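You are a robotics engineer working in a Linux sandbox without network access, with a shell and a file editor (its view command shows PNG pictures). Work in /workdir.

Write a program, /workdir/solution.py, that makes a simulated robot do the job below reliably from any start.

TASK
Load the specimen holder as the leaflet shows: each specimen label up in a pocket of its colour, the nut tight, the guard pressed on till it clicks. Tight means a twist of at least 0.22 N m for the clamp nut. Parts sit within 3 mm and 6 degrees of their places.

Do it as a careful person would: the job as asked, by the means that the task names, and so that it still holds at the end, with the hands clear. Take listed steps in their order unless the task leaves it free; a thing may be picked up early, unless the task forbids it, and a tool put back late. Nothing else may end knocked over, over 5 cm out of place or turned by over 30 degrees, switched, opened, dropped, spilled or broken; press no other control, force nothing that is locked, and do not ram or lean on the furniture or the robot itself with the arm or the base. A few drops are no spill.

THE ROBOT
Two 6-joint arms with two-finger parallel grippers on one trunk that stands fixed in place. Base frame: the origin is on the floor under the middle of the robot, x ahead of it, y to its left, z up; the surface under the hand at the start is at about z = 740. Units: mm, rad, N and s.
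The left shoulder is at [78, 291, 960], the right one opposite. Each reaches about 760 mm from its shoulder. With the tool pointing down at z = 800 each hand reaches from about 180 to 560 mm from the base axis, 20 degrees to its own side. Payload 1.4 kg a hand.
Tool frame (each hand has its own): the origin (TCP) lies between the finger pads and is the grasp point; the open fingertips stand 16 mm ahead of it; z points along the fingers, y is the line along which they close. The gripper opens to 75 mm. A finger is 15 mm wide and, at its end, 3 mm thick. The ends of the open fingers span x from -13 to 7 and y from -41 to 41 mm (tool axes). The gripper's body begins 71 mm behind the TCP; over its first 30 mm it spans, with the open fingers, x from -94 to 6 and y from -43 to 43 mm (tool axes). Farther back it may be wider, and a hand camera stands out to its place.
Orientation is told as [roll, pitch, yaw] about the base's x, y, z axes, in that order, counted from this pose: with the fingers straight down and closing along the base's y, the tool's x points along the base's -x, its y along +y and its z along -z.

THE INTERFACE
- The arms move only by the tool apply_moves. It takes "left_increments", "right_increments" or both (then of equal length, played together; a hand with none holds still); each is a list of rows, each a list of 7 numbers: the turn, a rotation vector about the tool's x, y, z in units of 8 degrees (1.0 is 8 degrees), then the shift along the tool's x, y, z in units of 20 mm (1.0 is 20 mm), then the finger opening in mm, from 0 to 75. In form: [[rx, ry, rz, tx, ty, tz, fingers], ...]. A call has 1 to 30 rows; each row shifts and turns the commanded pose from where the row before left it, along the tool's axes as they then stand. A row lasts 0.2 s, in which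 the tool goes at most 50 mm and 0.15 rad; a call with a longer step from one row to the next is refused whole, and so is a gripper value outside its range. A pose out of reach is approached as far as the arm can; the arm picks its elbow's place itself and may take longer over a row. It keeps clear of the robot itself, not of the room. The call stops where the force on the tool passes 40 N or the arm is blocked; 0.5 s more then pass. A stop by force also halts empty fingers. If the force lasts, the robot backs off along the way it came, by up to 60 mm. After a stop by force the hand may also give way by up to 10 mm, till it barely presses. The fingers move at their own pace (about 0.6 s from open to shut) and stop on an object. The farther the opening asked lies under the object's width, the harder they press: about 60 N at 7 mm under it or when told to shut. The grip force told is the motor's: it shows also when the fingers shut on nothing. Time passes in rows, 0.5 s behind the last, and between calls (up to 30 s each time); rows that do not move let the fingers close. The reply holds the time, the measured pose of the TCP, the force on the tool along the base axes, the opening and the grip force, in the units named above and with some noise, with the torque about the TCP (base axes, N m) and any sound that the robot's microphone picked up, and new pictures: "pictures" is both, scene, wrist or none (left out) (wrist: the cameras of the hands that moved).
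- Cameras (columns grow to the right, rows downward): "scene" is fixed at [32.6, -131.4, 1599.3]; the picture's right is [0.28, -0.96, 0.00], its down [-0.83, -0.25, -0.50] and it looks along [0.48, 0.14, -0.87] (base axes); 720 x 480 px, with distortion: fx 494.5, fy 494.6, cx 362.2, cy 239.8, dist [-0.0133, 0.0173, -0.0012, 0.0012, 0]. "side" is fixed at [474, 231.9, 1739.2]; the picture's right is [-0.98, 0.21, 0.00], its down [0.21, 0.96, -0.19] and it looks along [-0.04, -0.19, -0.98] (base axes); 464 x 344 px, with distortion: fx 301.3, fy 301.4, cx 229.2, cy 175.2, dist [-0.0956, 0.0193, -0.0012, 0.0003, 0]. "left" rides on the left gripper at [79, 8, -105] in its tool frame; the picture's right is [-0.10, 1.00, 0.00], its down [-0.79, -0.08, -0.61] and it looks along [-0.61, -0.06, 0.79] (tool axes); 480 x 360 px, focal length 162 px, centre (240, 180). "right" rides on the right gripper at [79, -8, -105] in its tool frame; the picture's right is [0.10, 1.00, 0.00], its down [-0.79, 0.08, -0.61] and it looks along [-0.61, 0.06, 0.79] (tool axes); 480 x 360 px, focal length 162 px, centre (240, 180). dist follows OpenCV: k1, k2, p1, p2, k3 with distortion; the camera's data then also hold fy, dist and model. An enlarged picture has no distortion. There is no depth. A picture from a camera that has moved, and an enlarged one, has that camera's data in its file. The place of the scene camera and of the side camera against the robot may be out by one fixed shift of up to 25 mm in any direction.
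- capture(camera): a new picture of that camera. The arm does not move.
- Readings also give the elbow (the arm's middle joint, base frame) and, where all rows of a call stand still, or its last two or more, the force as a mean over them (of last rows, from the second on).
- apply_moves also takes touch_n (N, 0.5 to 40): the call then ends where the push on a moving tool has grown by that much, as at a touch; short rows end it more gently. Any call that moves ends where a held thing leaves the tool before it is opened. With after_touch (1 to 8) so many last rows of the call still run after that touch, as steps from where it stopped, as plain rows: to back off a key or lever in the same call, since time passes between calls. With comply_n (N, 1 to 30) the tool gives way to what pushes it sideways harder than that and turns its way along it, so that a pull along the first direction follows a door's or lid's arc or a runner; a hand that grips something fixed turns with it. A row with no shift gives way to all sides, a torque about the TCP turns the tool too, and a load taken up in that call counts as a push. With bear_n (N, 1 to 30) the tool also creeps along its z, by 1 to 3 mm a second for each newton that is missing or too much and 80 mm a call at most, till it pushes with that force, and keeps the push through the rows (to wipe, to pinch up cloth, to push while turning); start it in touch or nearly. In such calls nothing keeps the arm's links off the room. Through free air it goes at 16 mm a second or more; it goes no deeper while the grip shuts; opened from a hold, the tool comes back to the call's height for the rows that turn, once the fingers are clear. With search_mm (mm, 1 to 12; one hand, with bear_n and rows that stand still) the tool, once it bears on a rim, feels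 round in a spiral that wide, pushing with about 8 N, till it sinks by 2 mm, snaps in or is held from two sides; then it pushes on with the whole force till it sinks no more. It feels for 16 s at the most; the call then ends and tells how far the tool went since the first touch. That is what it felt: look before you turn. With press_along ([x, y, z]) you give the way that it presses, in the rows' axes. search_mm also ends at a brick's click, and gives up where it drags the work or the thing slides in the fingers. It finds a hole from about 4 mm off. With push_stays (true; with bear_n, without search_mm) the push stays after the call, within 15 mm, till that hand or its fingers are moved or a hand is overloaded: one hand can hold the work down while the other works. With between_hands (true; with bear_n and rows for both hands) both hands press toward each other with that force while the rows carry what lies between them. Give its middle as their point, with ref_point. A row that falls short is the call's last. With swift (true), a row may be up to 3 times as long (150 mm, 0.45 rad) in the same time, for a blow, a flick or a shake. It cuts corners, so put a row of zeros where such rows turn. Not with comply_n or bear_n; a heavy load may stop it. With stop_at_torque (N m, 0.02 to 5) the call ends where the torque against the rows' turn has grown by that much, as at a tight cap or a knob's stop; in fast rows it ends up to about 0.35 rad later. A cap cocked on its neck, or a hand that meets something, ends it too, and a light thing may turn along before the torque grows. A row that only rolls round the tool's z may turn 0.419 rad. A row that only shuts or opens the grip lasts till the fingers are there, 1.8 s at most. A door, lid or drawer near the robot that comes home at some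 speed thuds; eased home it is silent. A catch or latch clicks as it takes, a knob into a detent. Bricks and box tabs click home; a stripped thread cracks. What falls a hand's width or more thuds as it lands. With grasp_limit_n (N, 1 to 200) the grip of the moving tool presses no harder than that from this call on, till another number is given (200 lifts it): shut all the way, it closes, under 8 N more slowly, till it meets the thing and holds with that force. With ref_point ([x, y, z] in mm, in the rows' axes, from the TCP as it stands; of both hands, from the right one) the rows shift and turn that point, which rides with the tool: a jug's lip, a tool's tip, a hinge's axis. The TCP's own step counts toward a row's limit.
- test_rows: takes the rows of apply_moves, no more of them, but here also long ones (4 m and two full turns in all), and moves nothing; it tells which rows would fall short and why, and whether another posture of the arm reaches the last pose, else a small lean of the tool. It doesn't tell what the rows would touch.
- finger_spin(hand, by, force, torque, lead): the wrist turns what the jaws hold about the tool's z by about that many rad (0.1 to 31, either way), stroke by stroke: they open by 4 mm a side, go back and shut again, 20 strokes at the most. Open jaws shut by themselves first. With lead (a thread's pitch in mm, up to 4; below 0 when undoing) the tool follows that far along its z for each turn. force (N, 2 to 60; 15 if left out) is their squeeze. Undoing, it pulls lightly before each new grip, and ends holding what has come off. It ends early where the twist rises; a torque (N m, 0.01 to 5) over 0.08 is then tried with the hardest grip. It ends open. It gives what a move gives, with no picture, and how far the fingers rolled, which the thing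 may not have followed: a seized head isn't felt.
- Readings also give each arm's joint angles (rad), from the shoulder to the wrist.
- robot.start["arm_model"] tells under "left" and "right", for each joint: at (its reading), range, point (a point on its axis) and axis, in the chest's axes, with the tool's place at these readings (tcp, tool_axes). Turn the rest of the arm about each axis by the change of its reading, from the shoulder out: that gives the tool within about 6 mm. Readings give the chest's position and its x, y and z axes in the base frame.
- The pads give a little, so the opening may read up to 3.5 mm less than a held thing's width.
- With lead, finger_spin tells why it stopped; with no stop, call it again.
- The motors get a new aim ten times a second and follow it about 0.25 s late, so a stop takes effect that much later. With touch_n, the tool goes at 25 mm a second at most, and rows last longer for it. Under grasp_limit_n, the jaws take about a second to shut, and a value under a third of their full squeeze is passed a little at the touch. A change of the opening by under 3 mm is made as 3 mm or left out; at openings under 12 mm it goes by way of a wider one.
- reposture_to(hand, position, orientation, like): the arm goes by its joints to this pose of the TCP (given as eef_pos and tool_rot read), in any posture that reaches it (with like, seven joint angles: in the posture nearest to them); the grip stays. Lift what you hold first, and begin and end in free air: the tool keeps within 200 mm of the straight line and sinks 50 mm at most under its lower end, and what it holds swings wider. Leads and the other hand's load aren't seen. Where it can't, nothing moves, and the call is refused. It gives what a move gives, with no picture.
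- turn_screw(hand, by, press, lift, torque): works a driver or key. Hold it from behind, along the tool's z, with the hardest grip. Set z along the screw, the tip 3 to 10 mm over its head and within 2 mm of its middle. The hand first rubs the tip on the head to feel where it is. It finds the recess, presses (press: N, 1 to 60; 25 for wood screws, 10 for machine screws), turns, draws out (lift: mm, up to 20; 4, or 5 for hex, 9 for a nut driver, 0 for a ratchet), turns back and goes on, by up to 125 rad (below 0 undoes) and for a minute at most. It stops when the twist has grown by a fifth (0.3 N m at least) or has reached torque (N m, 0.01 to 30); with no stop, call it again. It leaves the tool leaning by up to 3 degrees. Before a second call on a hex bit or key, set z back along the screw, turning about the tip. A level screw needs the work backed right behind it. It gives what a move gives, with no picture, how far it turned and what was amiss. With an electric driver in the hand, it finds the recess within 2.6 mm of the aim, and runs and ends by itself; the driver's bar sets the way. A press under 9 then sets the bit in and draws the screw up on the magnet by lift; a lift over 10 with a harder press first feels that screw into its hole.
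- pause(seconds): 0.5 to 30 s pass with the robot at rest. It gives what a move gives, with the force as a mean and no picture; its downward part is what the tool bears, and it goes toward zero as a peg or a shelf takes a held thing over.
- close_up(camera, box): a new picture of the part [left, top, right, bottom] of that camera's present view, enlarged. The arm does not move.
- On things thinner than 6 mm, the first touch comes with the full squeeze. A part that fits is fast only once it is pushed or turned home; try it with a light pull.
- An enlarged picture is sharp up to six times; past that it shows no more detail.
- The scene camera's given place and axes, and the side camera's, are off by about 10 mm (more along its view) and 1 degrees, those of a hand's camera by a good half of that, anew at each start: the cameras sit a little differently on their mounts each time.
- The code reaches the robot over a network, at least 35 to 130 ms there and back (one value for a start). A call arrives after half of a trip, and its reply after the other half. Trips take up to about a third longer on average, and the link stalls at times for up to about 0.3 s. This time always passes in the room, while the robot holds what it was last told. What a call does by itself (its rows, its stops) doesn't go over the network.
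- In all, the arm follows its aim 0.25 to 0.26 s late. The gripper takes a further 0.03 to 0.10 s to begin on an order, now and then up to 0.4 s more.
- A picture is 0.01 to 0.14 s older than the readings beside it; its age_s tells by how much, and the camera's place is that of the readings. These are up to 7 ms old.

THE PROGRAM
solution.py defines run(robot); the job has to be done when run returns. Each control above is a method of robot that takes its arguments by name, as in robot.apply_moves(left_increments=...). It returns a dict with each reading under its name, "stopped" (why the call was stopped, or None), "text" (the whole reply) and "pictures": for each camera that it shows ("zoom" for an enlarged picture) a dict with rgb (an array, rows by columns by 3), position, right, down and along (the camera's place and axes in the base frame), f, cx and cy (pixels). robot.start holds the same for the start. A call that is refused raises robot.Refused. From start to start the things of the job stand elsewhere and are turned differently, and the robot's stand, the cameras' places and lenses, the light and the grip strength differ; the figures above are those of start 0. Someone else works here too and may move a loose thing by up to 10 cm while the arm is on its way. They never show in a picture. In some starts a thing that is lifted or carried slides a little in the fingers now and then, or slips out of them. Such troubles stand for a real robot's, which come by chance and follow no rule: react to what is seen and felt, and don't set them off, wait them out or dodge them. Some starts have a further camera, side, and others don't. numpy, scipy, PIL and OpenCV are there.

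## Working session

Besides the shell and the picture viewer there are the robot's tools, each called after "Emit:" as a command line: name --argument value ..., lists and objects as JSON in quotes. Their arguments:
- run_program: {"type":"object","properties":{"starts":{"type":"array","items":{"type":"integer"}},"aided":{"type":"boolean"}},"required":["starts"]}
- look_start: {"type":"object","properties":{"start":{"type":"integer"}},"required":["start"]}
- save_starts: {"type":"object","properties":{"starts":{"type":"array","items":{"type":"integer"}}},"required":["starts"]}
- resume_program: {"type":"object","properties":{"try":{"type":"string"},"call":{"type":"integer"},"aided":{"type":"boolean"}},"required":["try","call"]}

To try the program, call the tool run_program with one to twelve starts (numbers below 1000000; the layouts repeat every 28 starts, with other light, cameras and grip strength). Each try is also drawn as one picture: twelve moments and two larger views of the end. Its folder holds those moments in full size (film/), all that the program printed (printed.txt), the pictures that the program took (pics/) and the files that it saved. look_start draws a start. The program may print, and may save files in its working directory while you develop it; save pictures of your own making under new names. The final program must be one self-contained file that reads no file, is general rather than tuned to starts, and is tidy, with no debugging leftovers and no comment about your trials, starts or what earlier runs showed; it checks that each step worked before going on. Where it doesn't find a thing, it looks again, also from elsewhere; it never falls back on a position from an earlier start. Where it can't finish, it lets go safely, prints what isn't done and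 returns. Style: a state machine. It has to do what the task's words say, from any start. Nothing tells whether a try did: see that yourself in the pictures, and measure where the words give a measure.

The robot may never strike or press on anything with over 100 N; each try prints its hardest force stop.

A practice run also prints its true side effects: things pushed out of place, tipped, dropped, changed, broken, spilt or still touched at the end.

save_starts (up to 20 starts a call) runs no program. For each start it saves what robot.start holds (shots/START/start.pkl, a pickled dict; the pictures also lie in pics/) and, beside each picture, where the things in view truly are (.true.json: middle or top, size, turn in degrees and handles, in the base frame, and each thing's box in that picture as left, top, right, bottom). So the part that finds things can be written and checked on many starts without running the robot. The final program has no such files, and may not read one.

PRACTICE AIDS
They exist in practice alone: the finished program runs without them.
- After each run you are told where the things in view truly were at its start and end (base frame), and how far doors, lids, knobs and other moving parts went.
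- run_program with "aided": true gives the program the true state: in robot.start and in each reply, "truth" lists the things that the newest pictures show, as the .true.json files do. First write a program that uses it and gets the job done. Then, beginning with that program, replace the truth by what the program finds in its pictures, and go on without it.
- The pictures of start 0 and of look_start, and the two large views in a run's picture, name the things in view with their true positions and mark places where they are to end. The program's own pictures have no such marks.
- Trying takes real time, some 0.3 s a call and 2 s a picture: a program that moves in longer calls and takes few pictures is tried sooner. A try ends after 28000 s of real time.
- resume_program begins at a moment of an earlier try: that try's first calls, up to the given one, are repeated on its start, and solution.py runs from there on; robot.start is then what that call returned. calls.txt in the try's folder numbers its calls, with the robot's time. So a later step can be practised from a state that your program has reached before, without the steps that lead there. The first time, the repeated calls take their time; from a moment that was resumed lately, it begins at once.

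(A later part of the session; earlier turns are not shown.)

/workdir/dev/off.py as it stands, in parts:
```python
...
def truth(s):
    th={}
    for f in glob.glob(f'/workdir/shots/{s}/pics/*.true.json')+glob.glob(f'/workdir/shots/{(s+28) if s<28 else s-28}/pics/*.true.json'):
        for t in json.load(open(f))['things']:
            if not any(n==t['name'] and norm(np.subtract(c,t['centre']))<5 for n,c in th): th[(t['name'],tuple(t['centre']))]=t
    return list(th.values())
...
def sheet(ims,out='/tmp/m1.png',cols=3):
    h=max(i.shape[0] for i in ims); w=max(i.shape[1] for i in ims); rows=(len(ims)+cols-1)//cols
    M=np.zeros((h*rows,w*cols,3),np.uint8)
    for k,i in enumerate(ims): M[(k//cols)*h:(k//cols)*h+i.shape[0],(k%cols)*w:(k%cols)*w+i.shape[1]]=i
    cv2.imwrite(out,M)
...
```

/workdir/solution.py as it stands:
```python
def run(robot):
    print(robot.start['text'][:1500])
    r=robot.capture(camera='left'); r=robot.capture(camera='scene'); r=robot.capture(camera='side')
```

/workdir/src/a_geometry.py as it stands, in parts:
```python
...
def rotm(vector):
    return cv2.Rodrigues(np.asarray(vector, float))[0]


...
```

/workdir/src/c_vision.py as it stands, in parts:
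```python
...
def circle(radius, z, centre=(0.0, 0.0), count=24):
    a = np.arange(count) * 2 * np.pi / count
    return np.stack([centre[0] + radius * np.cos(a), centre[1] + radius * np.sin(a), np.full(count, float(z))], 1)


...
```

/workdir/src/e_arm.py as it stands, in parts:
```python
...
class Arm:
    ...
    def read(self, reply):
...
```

```bash
cd /workdir && cat src/d_parts.py src/e_arm.py
```

```text
# ----------------------------------------------------------------------------
# The parts. Each has its origin in the middle of its underside, z up; the plate's
# pins and the disc's holes lie on their x axes.
# ----------------------------------------------------------------------------

PLATE_HALF, PLATE_TOP, PIN_TOP, PIN_OFFSET = 85.0, 16.0, 26.0, 65.0
DISC_RADIUS, DISC_TOP, POST_TOP, STUD_TOP = 75.0, 12.0, 42.0, 68.0
POCKETS = [(colour, 50 * np.array([np.cos(rad(a)), np.sin(rad(a))]))
           for colour, a in (("black", 90), ("black", 270), ("green", 150), ("green", 330), ("red", 30), ("red", 210))]
TINT = {"black": (LUM, 1), "green": (GREEN, -1), "red": (RED, -1)}


def steep(outline, height):
    return outline.eye[2] - height > norm(outline.eye[:2])


def specimen_shape(colour):
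    channel, sign = TINT[colour]

    def shape(o):
        o.ring(7.0, 24.0, LUM, -1, count=28)
        o.ring(*((15.0, 23.0) if steep(o, 24) else (14.0, 24.0)), channel, sign, side="far")
        o.ring(15.0, 1.0, channel, sign, side="near")
        o.flanks(15.0, 1.0, 23.0, channel, sign)
    return shape


def guard_shape(o):
    o.ring(*((12.0, 18.0) if steep(o, 21) else (9.0, 21.0)), LUM, 1, side="far")
    o.ring(12.0, 0.0, LUM, 1, side="near")
    o.flanks(12.0, 0.0, 18.0, LUM, 1)


def nut_shape(o):
    a = np.arange(64) * 2 * np.pi / 64 + np.pi / 64
    radial = np.stack([np.cos(a), np.sin(a), 0 * a], 1)
    across = np.cross(UP, radial)
    radius, rise = 20.2 + 0.8 * np.cos(16 * a), -12.8 * np.sin(16 * a)
    tangent = across * radius[:, None] + radial * rise[:, None]
    points = radial * radius[:, None]
    facing = (radial * (o.eye - points)).sum(1) / norm(o.eye - points, axis=1)
    for keep, z in ((facing < -0.1, 13.2), (facing > 0.1, 0.8)):
        o.add(points[keep] + z * UP, tangent[keep] / 21, radial[keep], GOLD, -1)
    o.flanks(20.7, 1.0, 13.0, GOLD, -1, count=3)
    o.ring(4.3, 14.0, GOLD, 1, count=20)


def pressure_plate_shape(o):
    o.ring(60.0, 6.0, LUM, 0, count=60, side="far")
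    o.ring(60.0, 0.0, LUM, 1, count=60, side="near")
    o.ring(20.0, 19.0, LUM, 0, count=30)
    o.ring(13.5, 19.0, LUM, 0, count=30)
    o.solid(20.0, 6.0, 19.0)


def post_shape(o):
    o.flanks(13.0, DISC_TOP + 4, POST_TOP - 2, LUM, 0)
    o.flanks(3.6, POST_TOP + 4, STUD_TOP - 2, LUM, 0)


def disc_shape(o):
    for colour, centre in POCKETS:
        channel, sign = TINT[colour]
        o.ring(20.35, DISC_TOP, channel, sign, centre, 24)
        o.ring(17.0, DISC_TOP, channel, -sign, centre, 16)
    o.ring(DISC_RADIUS, DISC_TOP, LUM, 0, count=48, side="far")
    for way in (-1, 1):
        o.ring(5.3, DISC_TOP, LUM, 1, (way * PIN_OFFSET, 0), 8)
    o.solid(13.0, DISC_TOP, POST_TOP)
    o.solid(4.0, POST_TOP, STUD_TOP)


def plate_outline(o):
    for k in range(4):
        R = rotm([0, 0, k * np.pi / 2])
        z = 0.5 if (o.eye - PLATE_HALF * R[:, 0]) @ R[:, 0] > 0 else PLATE_TOP - 0.5
        o.line(R @ [PLATE_HALF, -80, z], R @ [PLATE_HALF, 80, z], R[:, 0], LUM, 1, 20)


def pins_shape(o):
    for way in (-1, 1):
        o.ring(3.0, PIN_TOP, LUM, -1, (way * PIN_OFFSET, 0), 14)


def plate_shape(o):
    plate_outline(o)
    pins_shape(o)


def fingers_shape(opening):
    """The fingers' silhouette in the hand's camera, in the tool's frame."""
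    g = opening / 2
    edges = [((7, g + 0.6, 16), (7, g + 2.2, 16), UP, 4), ((5, g, 16), (-2, g, 16), (0, -1, 0), 6),
             ((-8.1, g, 13), (-32.1, g, -20), (0, -1, 0), 20), ((7, g + 3, 14), (6.5, g + 7, -6), (0, 1, 0), 12),
             ((6, g + 10.7, -16), (5.5, g + 19.6, -36), (0, 1, 0), 12)]

    def shape(o):
        for mirror in (np.array([1, 1, 1]), np.array([1, -1, 1])):
            for a, b, outward, count in edges:
                o.line(mirror * a, mirror * b, mirror * outward, LUM, 1, count)
    return shape


class Kind:
    """solids: upright cylinders (radius, low, high); width: what the fingers span; tips: their height on the part."""

    def __init__(self, shape, solids, width=None, tips=None, weight=0.0, number=1):
        self.shape, self.solids, self.width, self.tips, self.weight, self.number = shape, solids, width, tips, weight, number
        self.radius, self.height = solids[0][0], solids[-1][2]


KINDS = {
    "plate": Kind(plate_shape, [(PLATE_HALF, 0, PLATE_TOP)]),
    "disc": Kind(disc_shape, [(DISC_RADIUS, 0, DISC_TOP), (13, DISC_TOP, POST_TOP), (4, POST_TOP, STUD_TOP)], 26, 24, 4.0),
    "pressure plate": Kind(pressure_plate_shape, [(60, 0, 6), (20, 6, 19)], 40, 9, 2.0),
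    "nut": Kind(nut_shape, [(21, 0, 14)], 41, 3, 1.0),
    "guard": Kind(guard_shape, [(12, 0, 21)], 24, 7),
    **{colour: Kind(specimen_shape(colour), [(15, 0, 24)], 30, 11, number=2) for colour in TINT}}


# ----------------------------------------------------------------------------
# The arms
# ----------------------------------------------------------------------------

JOINTS = [0, 1, 3, 4, 5, 6]
STIFFNESS = np.array([80.0, 80.0, 80.0, 10.0, 10.0, 10.0]) * 1000      # N mm / rad
FRICTION_LAG = np.array([6.0, 26.0, 16.0, 20.0, 16.0, 13.0]) / 1000    # rad that a joint trails its aim
STICK_SLIP = np.array([2.0, 3.5, 3.5, 4.0, 3.0, 3.0]) / 1000
BACKLASH = rad([0.17, 0.07, 0.01, 0.03, 0.14, 0.07])
JOINT_PLAY = rad([0.1, 0.15, 0.15, 0.25, 0.2, 0.2])


class Trouble(Exception):
    """A step did not work out."""


class Chain:
    """Kinematics of one arm: a vertical axis, three parallel ones, and a wrist of two."""

    def __init__(self, start, hand):
        model = start["arm_model"][hand]
        chest = from_axes(start["chest axes"], start["chest position"])
        self.q0, self.limits = np.array(model["at"])[JOINTS], np.array(model["range"])[JOINTS]
        self.points = carry(chest, np.array(model["point"])[JOINTS])
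        self.axes = np.array([unit(chest[:3, :3] @ a) for a in np.array(model["axis"])[JOINTS]])
        self.T0 = chest @ from_axes(model["tool_axes"], model["tcp"])
        along = np.linalg.lstsq(self.axes[4:].T, self.points[5] - self.points[4], rcond=None)[0]
        wrist = self.points[4] + along[0] * self.axes[4]
        self.wrist = carry(inv(self.T0), wrist)
        outward = np.cross(self.axes[1], UP)
        self.heading = heading(outward)
        flat = [complex((p - self.points[0]) @ outward, p[2]) for p in (*self.points[1:4], wrist)]
        self.links = np.diff([0] + flat)
        way = np.sign(np.cross(self.T0[:3, 2], self.axes[1]) @ self.axes[4])
        self.wrist_axis = way * complex(self.axes[4] @ outward, self.axes[4][2])

    def frames(self, q):
        """The tool's pose, and each joint's axis and a point on it."""
        R, p, axes, points = np.eye(3), np.zeros(3), [], []
        for axis, point, angle in zip(self.axes, self.points, q - self.q0):
            axes.append(R @ axis)
            points.append(R @ point + p)
            R = R @ rotm(axis * angle)
            p = points[-1] - R @ point
        return pose(R, p) @ self.T0, np.array(axes), np.array(points)

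    def tool(self, q):
        return self.frames(q)[0]

    def jacobian(self, q, point):
        """How a point of the tool turns (rows 0 to 2) and shifts (3 to 5) with the joints."""
        T, axes, points = self.frames(q)
        return np.vstack([axes.T, np.cross(axes, carry(T, point) - points).T])

    def solve(self, T):
        """Joint angles for a tool pose, elbow up; None if it is too far."""
        wrist = carry(T, self.wrist)
        bearing = heading(wrist - self.points[0])
        outward = np.array([np.cos(bearing), np.sin(bearing), 0.0])
        axis = np.cross(T[:3, 2], [-outward[1], outward[0], 0.0])
        pitch = np.angle(complex(axis @ outward, axis[2]) / self.wrist_axis)
        shoulder, upper, fore, last = self.links
        span = complex((wrist - self.points[0]) @ outward, wrist[2]) - last * np.exp(1j * pitch) - shoulder
        cosine = (abs(span) ** 2 + abs(upper) ** 2 - abs(fore) ** 2) / (2 * abs(span) * abs(upper))
        if abs(cosine) >= 1:
            return None
        elbow = abs(upper) * np.exp(1j * (np.angle(span) + np.arccos(cosine)))
        raised, bent = np.angle(elbow / upper), np.angle((span - elbow) / fore)
        dq = np.array([wrap(bearing - self.heading) * self.axes[0][2], -raised, raised - bent, bent - pitch, 0, 0])
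        rest = (rotm(self.axes[0] * dq[0]) @ rotm(self.axes[1] * -pitch)).T @ T[:3, :3] @ self.T0[:3, :3].T
        dq[4] = angle_about(self.axes[4], self.axes[5], rest @ self.axes[5])
        dq[5] = angle_about(self.axes[5], self.axes[4], rotm(self.axes[4] * dq[4]).T @ rest @ self.axes[4])
        q = self.q0 + dq
        q[5] = wrap(q[5])
        return q

    def margin(self, q):
        """How far the joints are from their limits and the elbow from being stretched."""
        return min((q - self.limits[:, 0]).min(), (self.limits[:, 1] - q).min(), 0.5 * (q[2] - 0.36))


class Arm:
    """One arm. Poses are true ones, as far as the filter knows them; q is what the motors read."""

    def __init__(self, robot, hand, belief):
        self.robot, self.hand, self.belief = robot, hand, belief
        self.chain = Chain(robot.start, hand)
        self.base = belief.add(pose(position=self.chain.points[0]), [0.004, 0.015, 0.004, 12, 5, 3])
        self.offsets = belief.add(np.zeros(6), rad([0.6, 0.8, 0.8, 3.0, 2.5, 1.5]))
        self.play = belief.add(np.zeros(6), JOINT_PLAY)
        self.unknowns = [self.base, self.offsets, self.play]
        self.q, self.slack = self.chain.q0.copy(), np.zeros(6)
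        self.lag = np.stack([np.zeros(6), FRICTION_LAG], 1)
        self.lag_doubt = np.array([np.diag([0.004, 0.2 * lag]) ** 2 for lag in FRICTION_LAG])
        self.load = 0.0
        self.read(robot.start)
        self.aim, self.side, self.jaws = self.q.copy(), np.zeros(6), 75.0

    def read(self, reply):
        self.reply, self.opening = reply, reply[self.hand + "_opening"]
        self.told = pose(Rotation.from_euler("xyz", reply[self.hand + "_tool_rot"]).as_matrix() @ POINTING_DOWN,
                         reply[self.hand + "_eef_pos"])
        q = np.array(reply[self.hand + "_joint angles"], float)[JOINTS]
        T = self.chain.tool(q)
        miss = np.append(rotv(self.told[:3, :3] @ T[:3, :3].T), self.told[:3, 3] - T[:3, 3])
        weights = np.repeat([2000.0, 10.0], 3)
        J = self.chain.jacobian(q, np.zeros(3)) * weights[:, None]
        q = q + np.linalg.solve(J.T @ J + 2e6 * np.eye(6), J.T @ (weights * miss))
        keep = np.exp(-np.abs(q - self.q) / 0.15)
        self.play.value = self.play.value * keep
        self.belief.loosen(self.play, JOINT_PLAY * np.sqrt(1 - keep ** 2), keep)
        self.slack = np.clip(self.slack + self.q - q, -BACKLASH, BACKLASH)
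        self.q = q

    def error(self):
        return self.offsets.value + self.play.value + self.slack

    def footing(self):
        return self.base.value @ pose(position=-self.chain.points[0])

    def tool(self, q=None):
        return self.footing() @ self.chain.tool((self.q if q is None else q) + self.error())

    def solve(self, T, margin=0.0):
        """The readings at which the tool is truly at T; None if that is out of reach."""
        q = self.chain.solve(inv(self.footing()) @ T)
        if q is not None and self.chain.margin(q - self.error()) >= margin:
            return q - self.error()
        return None

    def force(self):
        return np.array(self.reply.get(self.hand + "_mean force", self.reply[self.hand + "_ft_force"]), float)

    def resync(self):
        """Makes the robot's commanded pose equal to the measured one."""
        turn = Rotation.from_matrix(self.told[:3, :3] @ POINTING_DOWN).as_euler("xyz")
        self.aim = self.q.copy()
        self.read(self.robot.reposture_to(hand=self.hand, position=self.told[:3, 3].tolist(), orientation=turn.tolist(),
                                          like=list(self.reply[self.hand + "_joint angles"])))

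    def send(self, aims, **options):
        """Commands the joints through aims, a row each; returns why the robot stopped, or None."""
        rows, last = [], self.chain.tool(self.aim)
        for aim in aims:
            D = inv(last) @ self.chain.tool(aim)
            parts = 1 + int(max(norm(D[:3, 3]) / 45, norm(rotv(D[:3, :3])) / 0.135))
            for k in range(1, parts + 1):
                T = self.chain.tool(self.aim + (aim - self.aim) * k / parts)
                D, last = inv(last) @ T, T
                rows.append([*(rotv(D[:3, :3]) / rad(8)).tolist(), *(D[:3, 3] / 20).tolist(), float(self.jaws)])
            self.aim = aim
        for first in range(0, len(rows), 30):
            self.read(self.robot.apply_moves(**{self.hand + "_increments": rows[first:first + 30]}, **options))
            if self.reply["stopped"]:
                self.aim = self.q.copy()
                return self.reply["stopped"]
        return None

    def give(self, q, force):
        """The extra aim that makes the tool exert a force."""
        return self.chain.jacobian(q, np.zeros(3))[3:].T @ force / STIFFNESS

    def aims_for(self, path):
        """Aims that lead each joint by its friction and the load, so that it follows the path."""
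        aims, last, asked = [], self.q, np.zeros(6, bool)
        for q in path:
            moving = np.abs(q - last) > 0.0008
            self.side, last, asked = np.where(moving, np.sign(q - last), self.side), np.where(moving, q, last), asked | moving
            aim = q + self.lag[:, 0] + self.side * self.lag[:, 1] + self.give(q, self.load * UP)
            aim = np.clip(np.where(asked, aim, self.aim), self.chain.limits[:, 0] + 0.01, self.chain.limits[:, 1] - 0.01)
            aims.append(aim)
        return aims, asked

    def follow(self, path, still=2):
        """Moves through free air along a path of joint angles, and learns the friction from it."""
        start = self.q
        aims, asked = self.aims_for(path)
        stopped = self.send(aims + aims[-1:] * still)
        if stopped:
            raise Trouble(f"the {self.hand} arm was stopped: {stopped}")
        lead = self.aim - self.q - self.give(self.q, self.load * UP)
        for j in np.flatnonzero(asked):
            h, P = np.array([1.0, self.side[j]]), self.lag_doubt[j]
            P[0, 0] += 0.0015 ** 2 + (0.01 * norm(self.q - start)) ** 2
            gain = P @ h / (h @ P @ h + STICK_SLIP[j] ** 2)
            self.lag[j] += gain * np.clip(lead[j] - h @ self.lag[j], -0.02, 0.02)
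            P -= np.outer(gain, h @ P)

    def joint_path(self, q, start=None, pace=30.0):
        start = self.q if start is None else start
        places = [self.chain.tool(start + (q - start) * s)[:3, 3] for s in np.linspace(0, 1, 5)]
        count = 1 + int(max(norm(np.diff(places, axis=0), axis=1).sum(), 300 * np.abs(q - start).max()) / pace)
        return [start + (q - start) * (k + 1) / count for k in range(count)]

    def correction(self, goal, point, weights):
        """The step of the fewest joints that brings a tool point to its goal, given that each joint moves in jerks."""
        T = self.tool()
        miss = weights * np.append(rotv(goal[:3, :3] @ T[:3, :3].T), carry(goal, point) - carry(T, point))
        J = weights[:, None] * self.chain.jacobian(self.q + self.error(), point)
        jerk = (J ** 2).sum(0) * STICK_SLIP ** 2
        best, cost = np.zeros(6), miss @ miss
        for choice in range(1, 64):
            use = (choice >> np.arange(6)) & 1 > 0
            step = np.zeros(6)
            step[use] = np.linalg.solve(J[:, use].T @ J[:, use] + 400 * np.eye(use.sum()), J[:, use].T @ miss)
            left = miss - J @ step
            if left @ left + jerk[use].sum() < cost and self.chain.margin(self.q + step) > 0:
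                best, cost = step, left @ left + jerk[use].sum()
        return best

    def settle(self, goal, point, across=0.8, upward=2.0, turn=0.025, rounds=4):
        """Corrects the pose until a tool point is within the given distances of its goal."""
        weights = 1 / np.array([turn, turn, turn, across, across, upward])
        for _ in range(rounds):
            step = self.correction(goal, point, weights)
            T = self.tool()
            miss = weights * np.append(rotv(goal[:3, :3] @ T[:3, :3].T), carry(goal, point) - carry(T, point))
            if max(norm(miss[:3]), norm(miss[3:5]), abs(miss[5])) < 1 or not step.any():
                break
            self.follow(self.joint_path(self.q + step, pace=15.0))

    def grip(self, opening, **options):
        self.jaws = float(np.clip(opening, 0, 75))
        self.send([self.aim] * 3, **options)


def tool_pose(position, bearing, tilt, roll=0.0):
    """The tool pointing down, then tilted toward the bearing and rolled about its own axis."""
    return pose(rotm([0, 0, bearing]) @ rotm([0, -tilt, 0]) @ POINTING_DOWN @ rotm([0, 0, roll]), position)
```

```bash
cd /workdir && cat src/f_spot.py dev/off.py dev/watch.py dev/fake.py dev/spot_eval.py
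```

```text
# ----------------------------------------------------------------------------
# Finding parts anywhere in a picture
# ----------------------------------------------------------------------------

TABLE = 740.0
GRID = 2.5
GROUND = np.stack(np.meshgrid(np.arange(100, 950, GRID), np.arange(-650, 780, GRID), indexing="ij"), -1)


def stands_out(fit, name):
    """Whether a dark part is evenly dark within its outline and has bright table all round it."""
    kind, view = KINDS[name], fit.view
    body, around = np.zeros((2, view.height, view.width), np.uint8)
    hull = carry(fit.T, np.vstack([circle(kind.radius - 1, z) for z in (1, kind.height - 2)]))
    size = view.f[0] * kind.radius / fit.T[2, 3]
    view.cover(hull, around, 3.5 + 0.4 * size)
    around &= 1 - view.cover(hull, body.copy(), 2 + 0.15 * size)
    inside, outside = (view.maps[..., LUM][(m > 0) & (view.hidden == 0)] for m in (view.cover(hull, body), around))
    return min(len(inside), len(outside)) > 10 and np.percentile(outside, 20) > 1.35 * np.median(inside)


def looks_right(name, fit):
    """Whether a fitted outline has enough edges under it and the colours of such a part."""
    if fit.support < {"disc": 0.5, "nut": 0.5, "black": 0.8, "guard": 0.8}.get(name, 0.62):
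        return False
    if name in TINT:
        label, top = fit.colour(circle(5.5, 24)), fit.colour(circle(11.5, 24))
        tinted = {"red": top[RED] > 0.12, "green": top[GREEN] > 0.06 and top[RED] < 0,
                  "black": abs(top[RED]) < 0.05 and top[GREEN] < 0.06}[name]
        return tinted and label[LUM] > 1.15 * top[LUM] + 0.1 and label[LUM] > 0.5
    if name == "guard":
        middle, rim = fit.colour(circle(4, 21)), fit.colour(circle(10, 19))
        return rim[LUM] < 0.7 and middle[LUM] < min(0.7, 1.7 * rim[LUM] + 0.1) and np.abs(middle[1:]).max() < 0.06
    if name == "nut":
        top = fit.colour(circle(13, 14))
        return top[GOLD] > max(0.15, top[RED])
    if name == "plate":
        top = fit.colour(np.array([[x, y, PLATE_TOP] for x in (-74, -64, 64, 74) for y in (-74, -64, 64, 74)]))
        return top[LUM] < 0.75 and top[GOLD] < -0.03 and top[GOLD] < -0.8 * top[GREEN]
    if name == "disc":
        rings = {c: fit.colour(np.vstack([circle(18.7, DISC_TOP, p) for k, p in POCKETS if k == c])) for c in TINT}
        return not rings["red"][RED] < rings["green"][RED] + 0.06
    top = fit.colour(circle(40, 6))
    return top[LUM] > 0.3 and np.abs(top[1:]).max() < 0.1


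def blobs(view):
    """Names and places of coloured or dark patches that have about the size of a small part."""
    level, red, green, gold = np.moveaxis(view.smooth, 2, 0)
    around = cv2.morphologyEx(level.copy(), cv2.MORPH_CLOSE, np.ones((int(0.15 * view.f[0]) | 1,) * 2, np.uint8))
    masks = [(["red"], (red > 0.1) & (red > gold)), (["nut"], (gold > 0.13) & (gold > red)),
             (["green"], green > 0.06), (["green"], green > 0.15),
             (["black", "guard"], level < 0.75 * around), (["black", "guard"], level < 0.5 * around)]
    for names, mask in masks:
        mask = cv2.morphologyEx((mask & (view.hidden == 0)).astype(np.uint8), cv2.MORPH_OPEN, np.ones((2, 2), np.uint8))
        for contour in cv2.findContours(mask, cv2.RETR_LIST, cv2.CHAIN_APPROX_SIMPLE)[0]:
            moments = cv2.moments(cv2.convexHull(contour))
            if moments["m00"] < 12 or cv2.contourArea(contour, True) > 0:
                continue
            pixel = np.array([moments["m10"], moments["m01"]]) / moments["m00"]
            for name in names:
                kind = KINDS[name]
                place = view.at_height(pixel, TABLE + kind.height / 2)[:2]
                hull = np.vstack([circle(kind.radius, TABLE + z, place) for z in (0, kind.height)])
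                area = cv2.contourArea(cv2.convexHull(view.project(hull).astype(np.float32)))
                if 0.4 * area < moments["m00"] < 2.0 * area:
                    yield name, place, 0.0


def peaks(score, floor, number):
    score = score.copy()
    for _ in range(number):
        i, j = np.unravel_index(score.argmax(), score.shape)
        if score[i, j] < floor:
            return
        yield i, j
        score[max(i - 12, 0):i + 13, max(j - 12, 0):j + 13] = 0


def outlines(view):
    """Names, places and yaws at which the table, seen from above, shows the rim of a large part."""
    points = carry(inv(view.T), np.dstack([GROUND, np.full(GROUND.shape[:2], TABLE + 10)]))
    pixels = view.image(points)
    shown = cv2.erode((view.shows(pixels) & (points[..., 2] > 30)).astype(np.uint8), np.ones((3, 3), np.uint8))
    level = cv2.GaussianBlur(sample(view.smooth[..., LUM].copy(), pixels), (0, 0), 0.8)
    slope = (cv2.Sobel(level, cv2.CV_32F, 0, 1) + 1j * cv2.Sobel(level, cv2.CV_32F, 1, 0)) / 8 * shown
    way = slope / (np.abs(slope) + 1e-6)

    def correlate(field, places, ways):
        kernel = np.zeros((105, 105), np.complex64)
        np.add.at(kernel, tuple(np.rint([places.real / GRID + 52, places.imag / GRID + 52]).astype(int)), ways / len(ways))
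        return sum(cv2.filter2D(part(field).astype(np.float32), -1, cv2.GaussianBlur(part(kernel), (0, 0), 0.8),
                                borderType=cv2.BORDER_CONSTANT) for part in (np.real, np.imag))

    ring = np.exp(2j * np.pi * np.arange(180) / 180)
    for name in ("disc", "pressure plate"):
        score = correlate(way ** 2 * np.tanh(np.abs(slope) / 0.008), KINDS[name].radius * ring, ring ** 2)
        for i, j in peaks(score, 0.2, 4):
            yield name, GROUND[i, j], 0.0
    normals = np.repeat(1j ** np.arange(4), 60)
    square = normals * (PLATE_HALF + 1j * np.tile(np.linspace(-80, 80, 60), 4))
    yaws = rad(np.arange(0, 90, 6))
    field = way * np.tanh(np.abs(slope) / 0.03)
    scores = np.array([correlate(field, square * np.exp(1j * yaw), normals * np.exp(1j * yaw)) for yaw in yaws])
    for i, j in peaks(scores.max(0), 0.25, 3):
        yield "plate", GROUND[i, j], yaws[scores[:, i, j].argmax()]


def spot(view, tilt, names):
    """The parts that stand on the table in a picture whose tilt is known that well: (name, fit), best first."""
    found = []
    for name, place, yaw in [*blobs(view), *(outlines(view) if {"plate", "disc", "pressure plate"} & set(names) else [])]:
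        T = inv(view.T) @ standing(*place, TABLE, yaw)
        distance, kind = norm(T[:3, 3]), KINDS[name]
        size = view.f[0] * kind.radius / distance
        if name not in names or view.T[2, 3] - TABLE < 0.3 * distance or size < 3.5:
            continue
        fit = Fit(view, plate_outline if name == "plate" else kind.shape, T)
        rise = 2 + tilt * norm(view.T[:2, 3] - place)
        doubt = np.diag([tilt, tilt, 0.1, 12, 12, rise]) ** 2
        if name == "disc":
            fit.spin(rad(np.arange(0, 180, 7.5))).slide(0.1 * size)
        elif name != "plate":
            fit.slide(0.1 * size + 3)
        fit.refine(doubt, (0.06 * size + 3, 3, 2))
        if fit.share > 0.55 and looks_right(name, fit) and (name not in ("black", "guard") or stands_out(fit, name)):
            found.append((name, fit))
    kept = []
    for name, fit in sorted(found, key=lambda f: (-KINDS[f[0]].radius, -f[1].support)):
        if all(norm((inv(other.T) @ fit.T)[:2, 3]) > max(KINDS[big].radius, 20) for big, other in kept):
            kept.append((name, fit))
    return kept


import sys, json, glob, pickle, os
for _f in sorted(glob.glob('/workdir/src/*.py')):
    exec(compile(open(_f).read(), _f, 'exec'))
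np.set_printoptions(precision=2, suppress=True, linewidth=200)
def load(png):
    p=json.load(open(png[:-4]+'.json')); p['rgb']=cv2.imread(png)[:,:,::-1].copy(); return p
def truth(s):
    th={}
    for f in glob.glob(f'/workdir/shots/{s}/pics/*.true.json')+glob.glob(f'/workdir/shots/{(s+28) if s<28 else s-28}/pics/*.true.json'):
        for t in json.load(open(f))['things']:
            if not any(n==t['name'] and norm(np.subtract(c,t['centre']))<5 for n,c in th): th[(t['name'],tuple(t['centre']))]=t
    return list(th.values())
def draw(view,fits,k=2,gamma=0.7):
    im=(255*(view.rgb[:,:,::-1]/255.)**gamma).astype(np.uint8); im=np.ascontiguousarray(im)
    im[view.hidden>0]=(im[view.hidden>0]*0.75+np.array([60,0,0])).astype(np.uint8)
    im=cv2.resize(im,None,fx=k,fy=k,interpolation=cv2.INTER_CUBIC)
    for f in fits:
        if not hasattr(f,'rows'): continue
        uv=view.image(carry(f.T,f.rows[:,:3]))
        for p,ok in zip(uv,f.found):
            cv2.circle(im,tuple(np.rint(((p+0.5)*k-0.5)*8).astype(int)),int(4+3*k),(255,255,0) if ok else (255,0,255),-1,cv2.LINE_AA,3)
    return im
def sheet(ims,out='/tmp/m1.png',cols=3):
    h=max(i.shape[0] for i in ims); w=max(i.shape[1] for i in ims); rows=(len(ims)+cols-1)//cols
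    M=np.zeros((h*rows,w*cols,3),np.uint8)
    for k,i in enumerate(ims): M[(k//cols)*h:(k//cols)*h+i.shape[0],(k%cols)*w:(k%cols)*w+i.shape[1]]=i
    cv2.imwrite(out,M)
def free_fit(items, make, p0, names, rounds=4, reach=6):
    """items: list of (view,T); make(p)->shape. fits shared params and poses"""
    p=np.array(p0,float); Ts=[T for _,T in items]
    for rnd in range(rounds):
        data=[]
        for (v,_),T in zip(items,Ts):
            f=Fit(v,make(p),T); o=Outline(inv(T)[:3,3]); make(p)(o); allr=np.vstack(o.rows)
            rows,px,n=f.lay_out(); idx=np.array([np.argmin(np.abs(allr-r).sum(1)) for r in rows]); sh=v.shows(px)
            pl,st=f.candidates(rows,px,n,max(2,reach/(1+rnd))); b=np.argmax(st/(1+(pl/3)**2),1); pl=pl[np.arange(len(b)),b]; st=st[np.arange(len(b)),b]
            k=sh&(st>0); data.append((idx[k],(px+pl[:,None]*n)[k],n[k],o.eye,len(allr)))
        def res(x):
            out=[]
            for i,((v,_),T,(idx,e,n,eye,L)) in enumerate(zip(items,Ts,data)):
                d=x[len(p)+6*i:][:6]; o=Outline(eye); make(x[:len(p)])(o); allr=np.vstack(o.rows)
                if len(allr)!=L: return np.full(sum(len(q[0])+6 for q in data)+len(p),10.)
                out+= [((v.image(carry(T@pose(rotm(d[:3]),d[3:]),allr[idx,:3]))-e)*n).sum(1), d*[1,1,1,.01,.01,.01]]
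            return np.concatenate(out+[(x[:len(p)]-p0)*0.05])
        s=least_squares(res,np.r_[p,np.zeros(6*len(items))],loss='cauchy',f_scale=0.6,x_scale='jac',max_nfev=30); p=s.x[:len(p)]
        Ts=[T@pose(rotm(d[:3]),d[3:]) for T,d in zip(Ts,s.x[len(p):].reshape(-1,6))]
    print(', '.join(f'{n}={x:.2f}' for n,x in zip(names.split(),p)),'med res',np.median(np.abs(s.fun)).round(2))
    return p,Ts
import threading as _th, ctypes as _ct
class Watchdog(BaseException):
    pass
def _watchdog(limit):
    main=_th.current_thread().ident
    t=_th.Timer(limit,lambda: _ct.pythonapi.PyThreadState_SetAsyncExc(_ct.c_ulong(main),_ct.py_object(Watchdog))); t.daemon=True; t.start()
    return t
# kinematic stand-in robot for syntax checks
import pickle,sys,numpy as np
sys.path.insert(0,'/workdir/dev'); import kin
from scipy.spatial.transform import Rotation as Rot
class Fake:
    class Refused(Exception): pass
    def __init__(s,n):
        s.start=pickle.load(open(f'/workdir/shots/{n}/start.pkl','rb')); s.ch={h:kin.Chain(s.start,h) for h in('left','right')}
        s.T={h:kin.read_pose(s.start,h) for h in s.ch}; s.q={h:s.ch[h].q0.copy() for h in s.ch}; s.g={h:75 for h in s.ch}; s.calls=0
    def reply(s,**k):
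        s.calls+=1; assert s.calls<5000
        r=dict(stopped=None,text='',t=0,pictures={},**k)
        for h in s.ch:
            T=s.ch[h].fk(s.q[h]); r[h+'_eef_pos']=T[:3,3].round(1).tolist(); r[h+'_tool_rot']=Rot.from_matrix(T[:3,:3]@kin.DOWN).as_euler('xyz').round(3).tolist()
            r[h+'_joint angles']=np.insert(s.q[h],2,0).round(3).tolist(); r[h+'_opening']=s.g[h]; r[h+'_ft_force']=[0,0,0]; r[h+'_grip_force']=0; r[h+'_wrist_torque']=[0,0,0]
        return r
    def apply_moves(s,**k):
        for h in s.ch:
            rows=k.get(h+'_increments',[]); assert len(rows)<=30
            for r in rows:
                v=np.radians(8)*np.array(r[:3]); t=20*np.array(r[3:6]); assert np.linalg.norm(v)<=.15 and np.linalg.norm(t)<=50,r
                s.T[h]=s.T[h]@kin.pose(kin.rotm(v),t); s.g[h]=r[6]; a=s.ch[h].solve(s.T[h]); assert a is not None
                b=np.array([6,27,16,21,16,13])/1e3; s.q[h]=np.clip(s.q[h],a-b,a+b)
        return s.reply()
    def reposture_to(s,hand,position,orientation,like=None):
        s.T[hand]=kin.pose(Rot.from_euler('xyz',orientation).as_matrix()@kin.DOWN,position); return s.reply()
    def capture(s,camera):
        r=s.reply(); r['pictures']={camera:s.start['pictures'][camera]}; return r
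    def close_up(s,camera,box):
        r=s.reply(); r['pictures']={'zoom':s.start['pictures'][camera]}; return r
if __name__=='__main__':
    import os; os.chdir('/tmp'); g={}; exec(compile(open('/workdir/solution.py').read(),'solution.py','exec'),g); g['run'](Fake(int(sys.argv[1])))
exec(open('/workdir/dev/off.py').read())
from collections import Counter
from multiprocessing import Pool
cv2.setNumThreads(1)
NAME={'loading plate':'plate','holder disc':'disc','black specimen':'black','green specimen':'green','red specimen':'red','pressure plate':'pressure plate','clamp nut':'nut','thread guard':'guard'}
def one(a):
    s,cam=a; f=f'/workdir/shots/{s}/pics/000_{cam}.png'
    v=View(load(f)); t0=time.process_time(); got=spot(v,0.025,list(KINDS)); dt=time.process_time()-t0
    th=[t for t in json.load(open(f[:-4]+'.true.json'))['things'] if t['name'] in NAME and 'box' in t]
    allt=[t for t in truth(s%28) if t['name'] in NAME]
    out=[]; used=set()
    for n,fit in got:
        P=(v.T@fit.T)[:3,3]; m=[t for t in allt if NAME[t['name']]==n and norm(P[:2]-t['centre'][:2])<60]
        px=v.image(fit.T[:3,3])
        if m: t=min(m,key=lambda t:norm(P[:2]-t['centre'][:2])); used.add(tuple(t['centre'])); out.append(('ok',n,f,px,fit.support))
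        else: out.append(('false',n,f,px,fit.support))
    for t in th:
        if tuple(t['centre']) not in used: b=t['box']; out.append(('miss',NAME[t['name']],f,np.array([b[0]+b[2],b[1]+b[3]])/2,0))
    return out,dt
if __name__=='__main__':
    jobs=[(s,c) for s in list(range(20))+list(range(28,48)) for c in('scene','side')]
    R=Pool(2).map(one,jobs); E=[e for o,_ in R for e in o]; print('time',np.mean([d for _,d in R]))
    C=Counter((e[1],e[0]) for e in E)
    for k in KINDS: print(k,[C[k,w] for w in('ok','miss','false')],'support ok p5',np.percentile([e[4] for e in E if e[:2]==('ok',k)] or [0],5).round(2))
    ims=[]
    for e in sorted([e for e in E if e[0]!='ok'],key=lambda e:e[:2]):
        big=e[1] in('plate','disc','pressure plate'); w=110 if big else 44
        im=cv2.resize(cv2.getRectSubPix(cv2.imread(e[2]),(w,w),tuple(map(float,e[3]))),(88,88)); cv2.putText(im,f'{e[0][0]} {e[1][:5]}',(1,10),0,0.4,(0,255,255) if e[0]=='miss' else (0,0,255)); cv2.putText(im,e[2].split('/')[3]+e[2][-7:-4]+f' {e[4]:.1f}',(1,85),0,0.35,(255,0,255)); ims.append(im)
    sheet(ims[:160],cols=16)
```

View /workdir/start0/pics/000_scene.png

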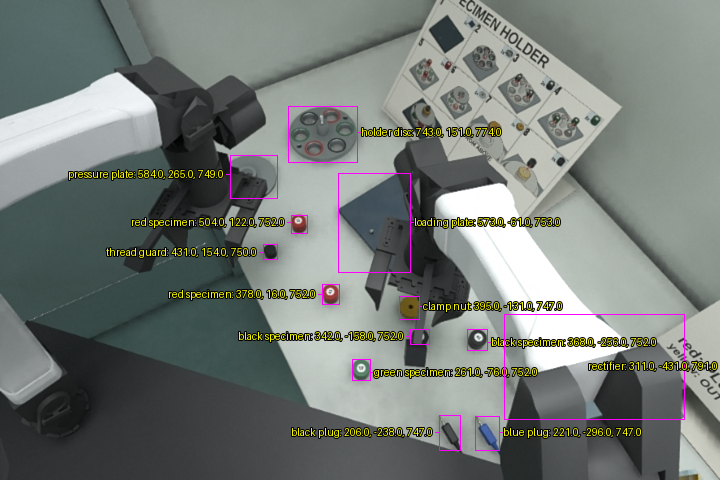

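```bash
cd /workdir && ls runs runs/008_start0/pics | head -80; python - <<'E'
exec(open('/workdir/dev/off.py').read())
for t in truth(0): print({k:v for k,v in t.items() if k!='box'})
E
```

```text
runs:
002_start0
004_start0
005_start0
005_start3
006_start0
007_start0
008_start0
008_start7
009_start0
009_start10
009_start11
009_start3
009_start7
009_start9
010_start10

runs/008_start0/pics:
000_left.json
000_left.png
000_right.json
000_right.png
000_scene.json
000_scene.png
000_side.json
000_side.png
007_left.json
007_left.png
010_left.json
010_left.png
012_left.json
012_left.png
015_left.json
015_left.png
017_left.json
017_left.png
020_left.json
020_left.png
022_left.json
022_left.png
025_left.json
025_left.png
027_left.json
027_left.png
030_left.json
030_left.png
032_left.json
032_left.png
035_left.json
035_left.png
037_left.json
037_left.png
040_left.json
040_left.png
042_left.json
042_left.png
045_left.json
045_left.png
048_left.json
048_left.png
050_left.json
050_left.png
053_left.json
053_left.png
055_left.json
055_left.png
058_left.json
058_left.png
060_left.json
060_left.png
063_left.json
063_left.png
066_left.json
066_left.png
068_left.json
068_left.png
071_left.json
071_left.png
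073_left.json
073_left.png
{'name': 'loading plate', 'centre': [573.0, -61.0, 753.0], 'size': [170.0, 170.0, 26.0], 'yaw': -127.0, 'tilt': 0, 'foot_top_z': [740.0, 766.0]}
{'name': 'holder disc', 'centre': [743.0, 151.0, 774.0], 'size': [150.0, 150.0, 68.0], 'yaw': -124.0, 'tilt': 0, 'foot_top_z': [740.0, 808.0]}
{'name': 'black specimen', 'centre': [368.0, -256.0, 752.0], 'size': [30.0, 30.0, 24.0], 'yaw': -120.0, 'tilt': 0, 'foot_top_z': [740.0, 764.0]}
{'name': 'green specimen', 'centre': [529.0, -286.0, 752.0], 'size': [30.0, 30.0, 24.0], 'yaw': 58.0, 'tilt': 0, 'foot_top_z': [740.0, 764.0]}
{'name': 'red specimen', 'centre': [504.0, 122.0, 752.0], 'size': [30.0, 30.0, 24.0], 'yaw': 43.0, 'tilt': 0, 'foot_top_z': [740.0, 764.0]}
{'name': 'black specimen', 'centre': [342.0, -158.0, 752.0], 'size': [30.0, 30.0, 24.0], 'yaw': 136.0, 'tilt': 0, 'foot_top_z': [740.0, 764.0]}
{'name': 'green specimen', 'centre': [261.0, -76.0, 752.0], 'size': [30.0, 30.0, 24.0], 'yaw': 118.0, 'tilt': 0, 'foot_top_z': [740.0, 764.0]}
{'name': 'red specimen', 'centre': [378.0, 16.0, 752.0], 'size': [30.0, 30.0, 24.0], 'yaw': -1.0, 'tilt': 0, 'foot_top_z': [740.0, 764.0]}
{'name': 'pressure plate', 'centre': [584.0, 265.0, 749.0], 'size': [120.0, 114.0, 19.0], 'yaw': 107.0, 'tilt': 0, 'foot_top_z': [740.0, 759.0]}
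{'name': 'clamp nut', 'centre': [395.0, -131.0, 747.0], 'size': [42.0, 40.0, 14.0], 'yaw': 135.0, 'tilt': 0, 'foot_top_z': [740.0, 754.0]}
{'name': 'thread guard', 'centre': [431.0, 154.0, 750.0], 'size': [24.0, 24.0, 21.0], 'yaw': -151.0, 'tilt': 0, 'foot_top_z': [740.0, 761.0]}
{'name': 'black plug', 'centre': [206.0, -238.0, 747.0], 'size': [14.0, 14.0, 58.0], 'yaw': 45.0, 'tilt': 90, 'foot_top_z': [740.0, 754.0]}
{'name': 'red plug', 'centre': [146.0, -151.0, 747.0], 'size': [14.0, 14.0, 58.0], 'yaw': 45.0, 'tilt': 90, 'foot_top_z': [740.0, 754.0]}
{'name': 'blue plug', 'centre': [221.0, -296.0, 747.0], 'size': [14.0, 14.0, 58.0], 'yaw': 45.0, 'tilt': 90, 'foot_top_z': [740.0, 754.0]}
{'name': 'rectifier', 'centre': [311.0, -431.0, 791.0], 'size': [180.0, 160.0, 103.0], 'yaw': -135.0, 'tilt': 0, 'foot_top_z': [740.0, 843.0]}
```

```bash
cd /workdir && cat > dev/layouts.py <<'E'
exec(open('/workdir/dev/off.py').read())
NAME={'loading plate':'plate','holder disc':'disc','black specimen':'black','green specimen':'green','red specimen':'red','pressure plate':'pressure plate','clamp nut':'nut','thread guard':'guard'}
COL={'plate':(120,70,40),'disc':(150,150,150),'black':(0,0,0),'green':(0,160,0),'red':(0,0,220),'pressure plate':(200,200,200),'nut':(0,180,220),'guard':(160,0,160)}
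ims=[]
for s in range(20):
    k=0.3; im=np.full((300,390,3),255,np.uint8)
    P=lambda x,y:(int((650-y)*k),int((950-x)*k))
    for t in truth(s):
        c=t['centre']; n=NAME.get(t['name'])
        if n=='plate' or n is None:
            R=rotm([0,0,rad(t['yaw'])])[:2,:2]; h=np.array(t['size'][:2])/2
            if t['tilt']>45: h=np.array([7,29])
            q=np.array([P(*(c[:2]+R@(h*[a,b]))) for a,b in((1,1),(1,-1),(-1,-1),(-1,1))]); cv2.polylines(im,[q],True,COL.get(n,(0,120,255)),1)
            if n: 
                for w in(-1,1): cv2.circle(im,P(*(c[:2]+R@[0,65*w])),2,(0,0,0),-1)
        else:
            cv2.circle(im,P(*c[:2]),int(KINDS[n].radius*k),COL[n],-1)
            if n=='disc':
                R=rotm([0,0,rad(t['yaw'])])[:2,:2]
                for w in(-1,1): cv2.circle(im,P(*(c[:2]+R@[0,65*w])),2,(0,0,0),-1)
    for y in(-300,300):
        cv2.circle(im,P(60,y),4,(255,0,0),-1)
        for r in(485,650): cv2.circle(im,P(60,y),int(r*k),(255,200,200),1)
    cv2.putText(im,str(s),(5,20),0,0.6,(0,0,0)); cv2.rectangle(im,(0,0),(389,299),(0,0,0)); ims.append(im)
sheet(ims,cols=5)
E
python dev/layouts.py
```

```text
(no output)
```

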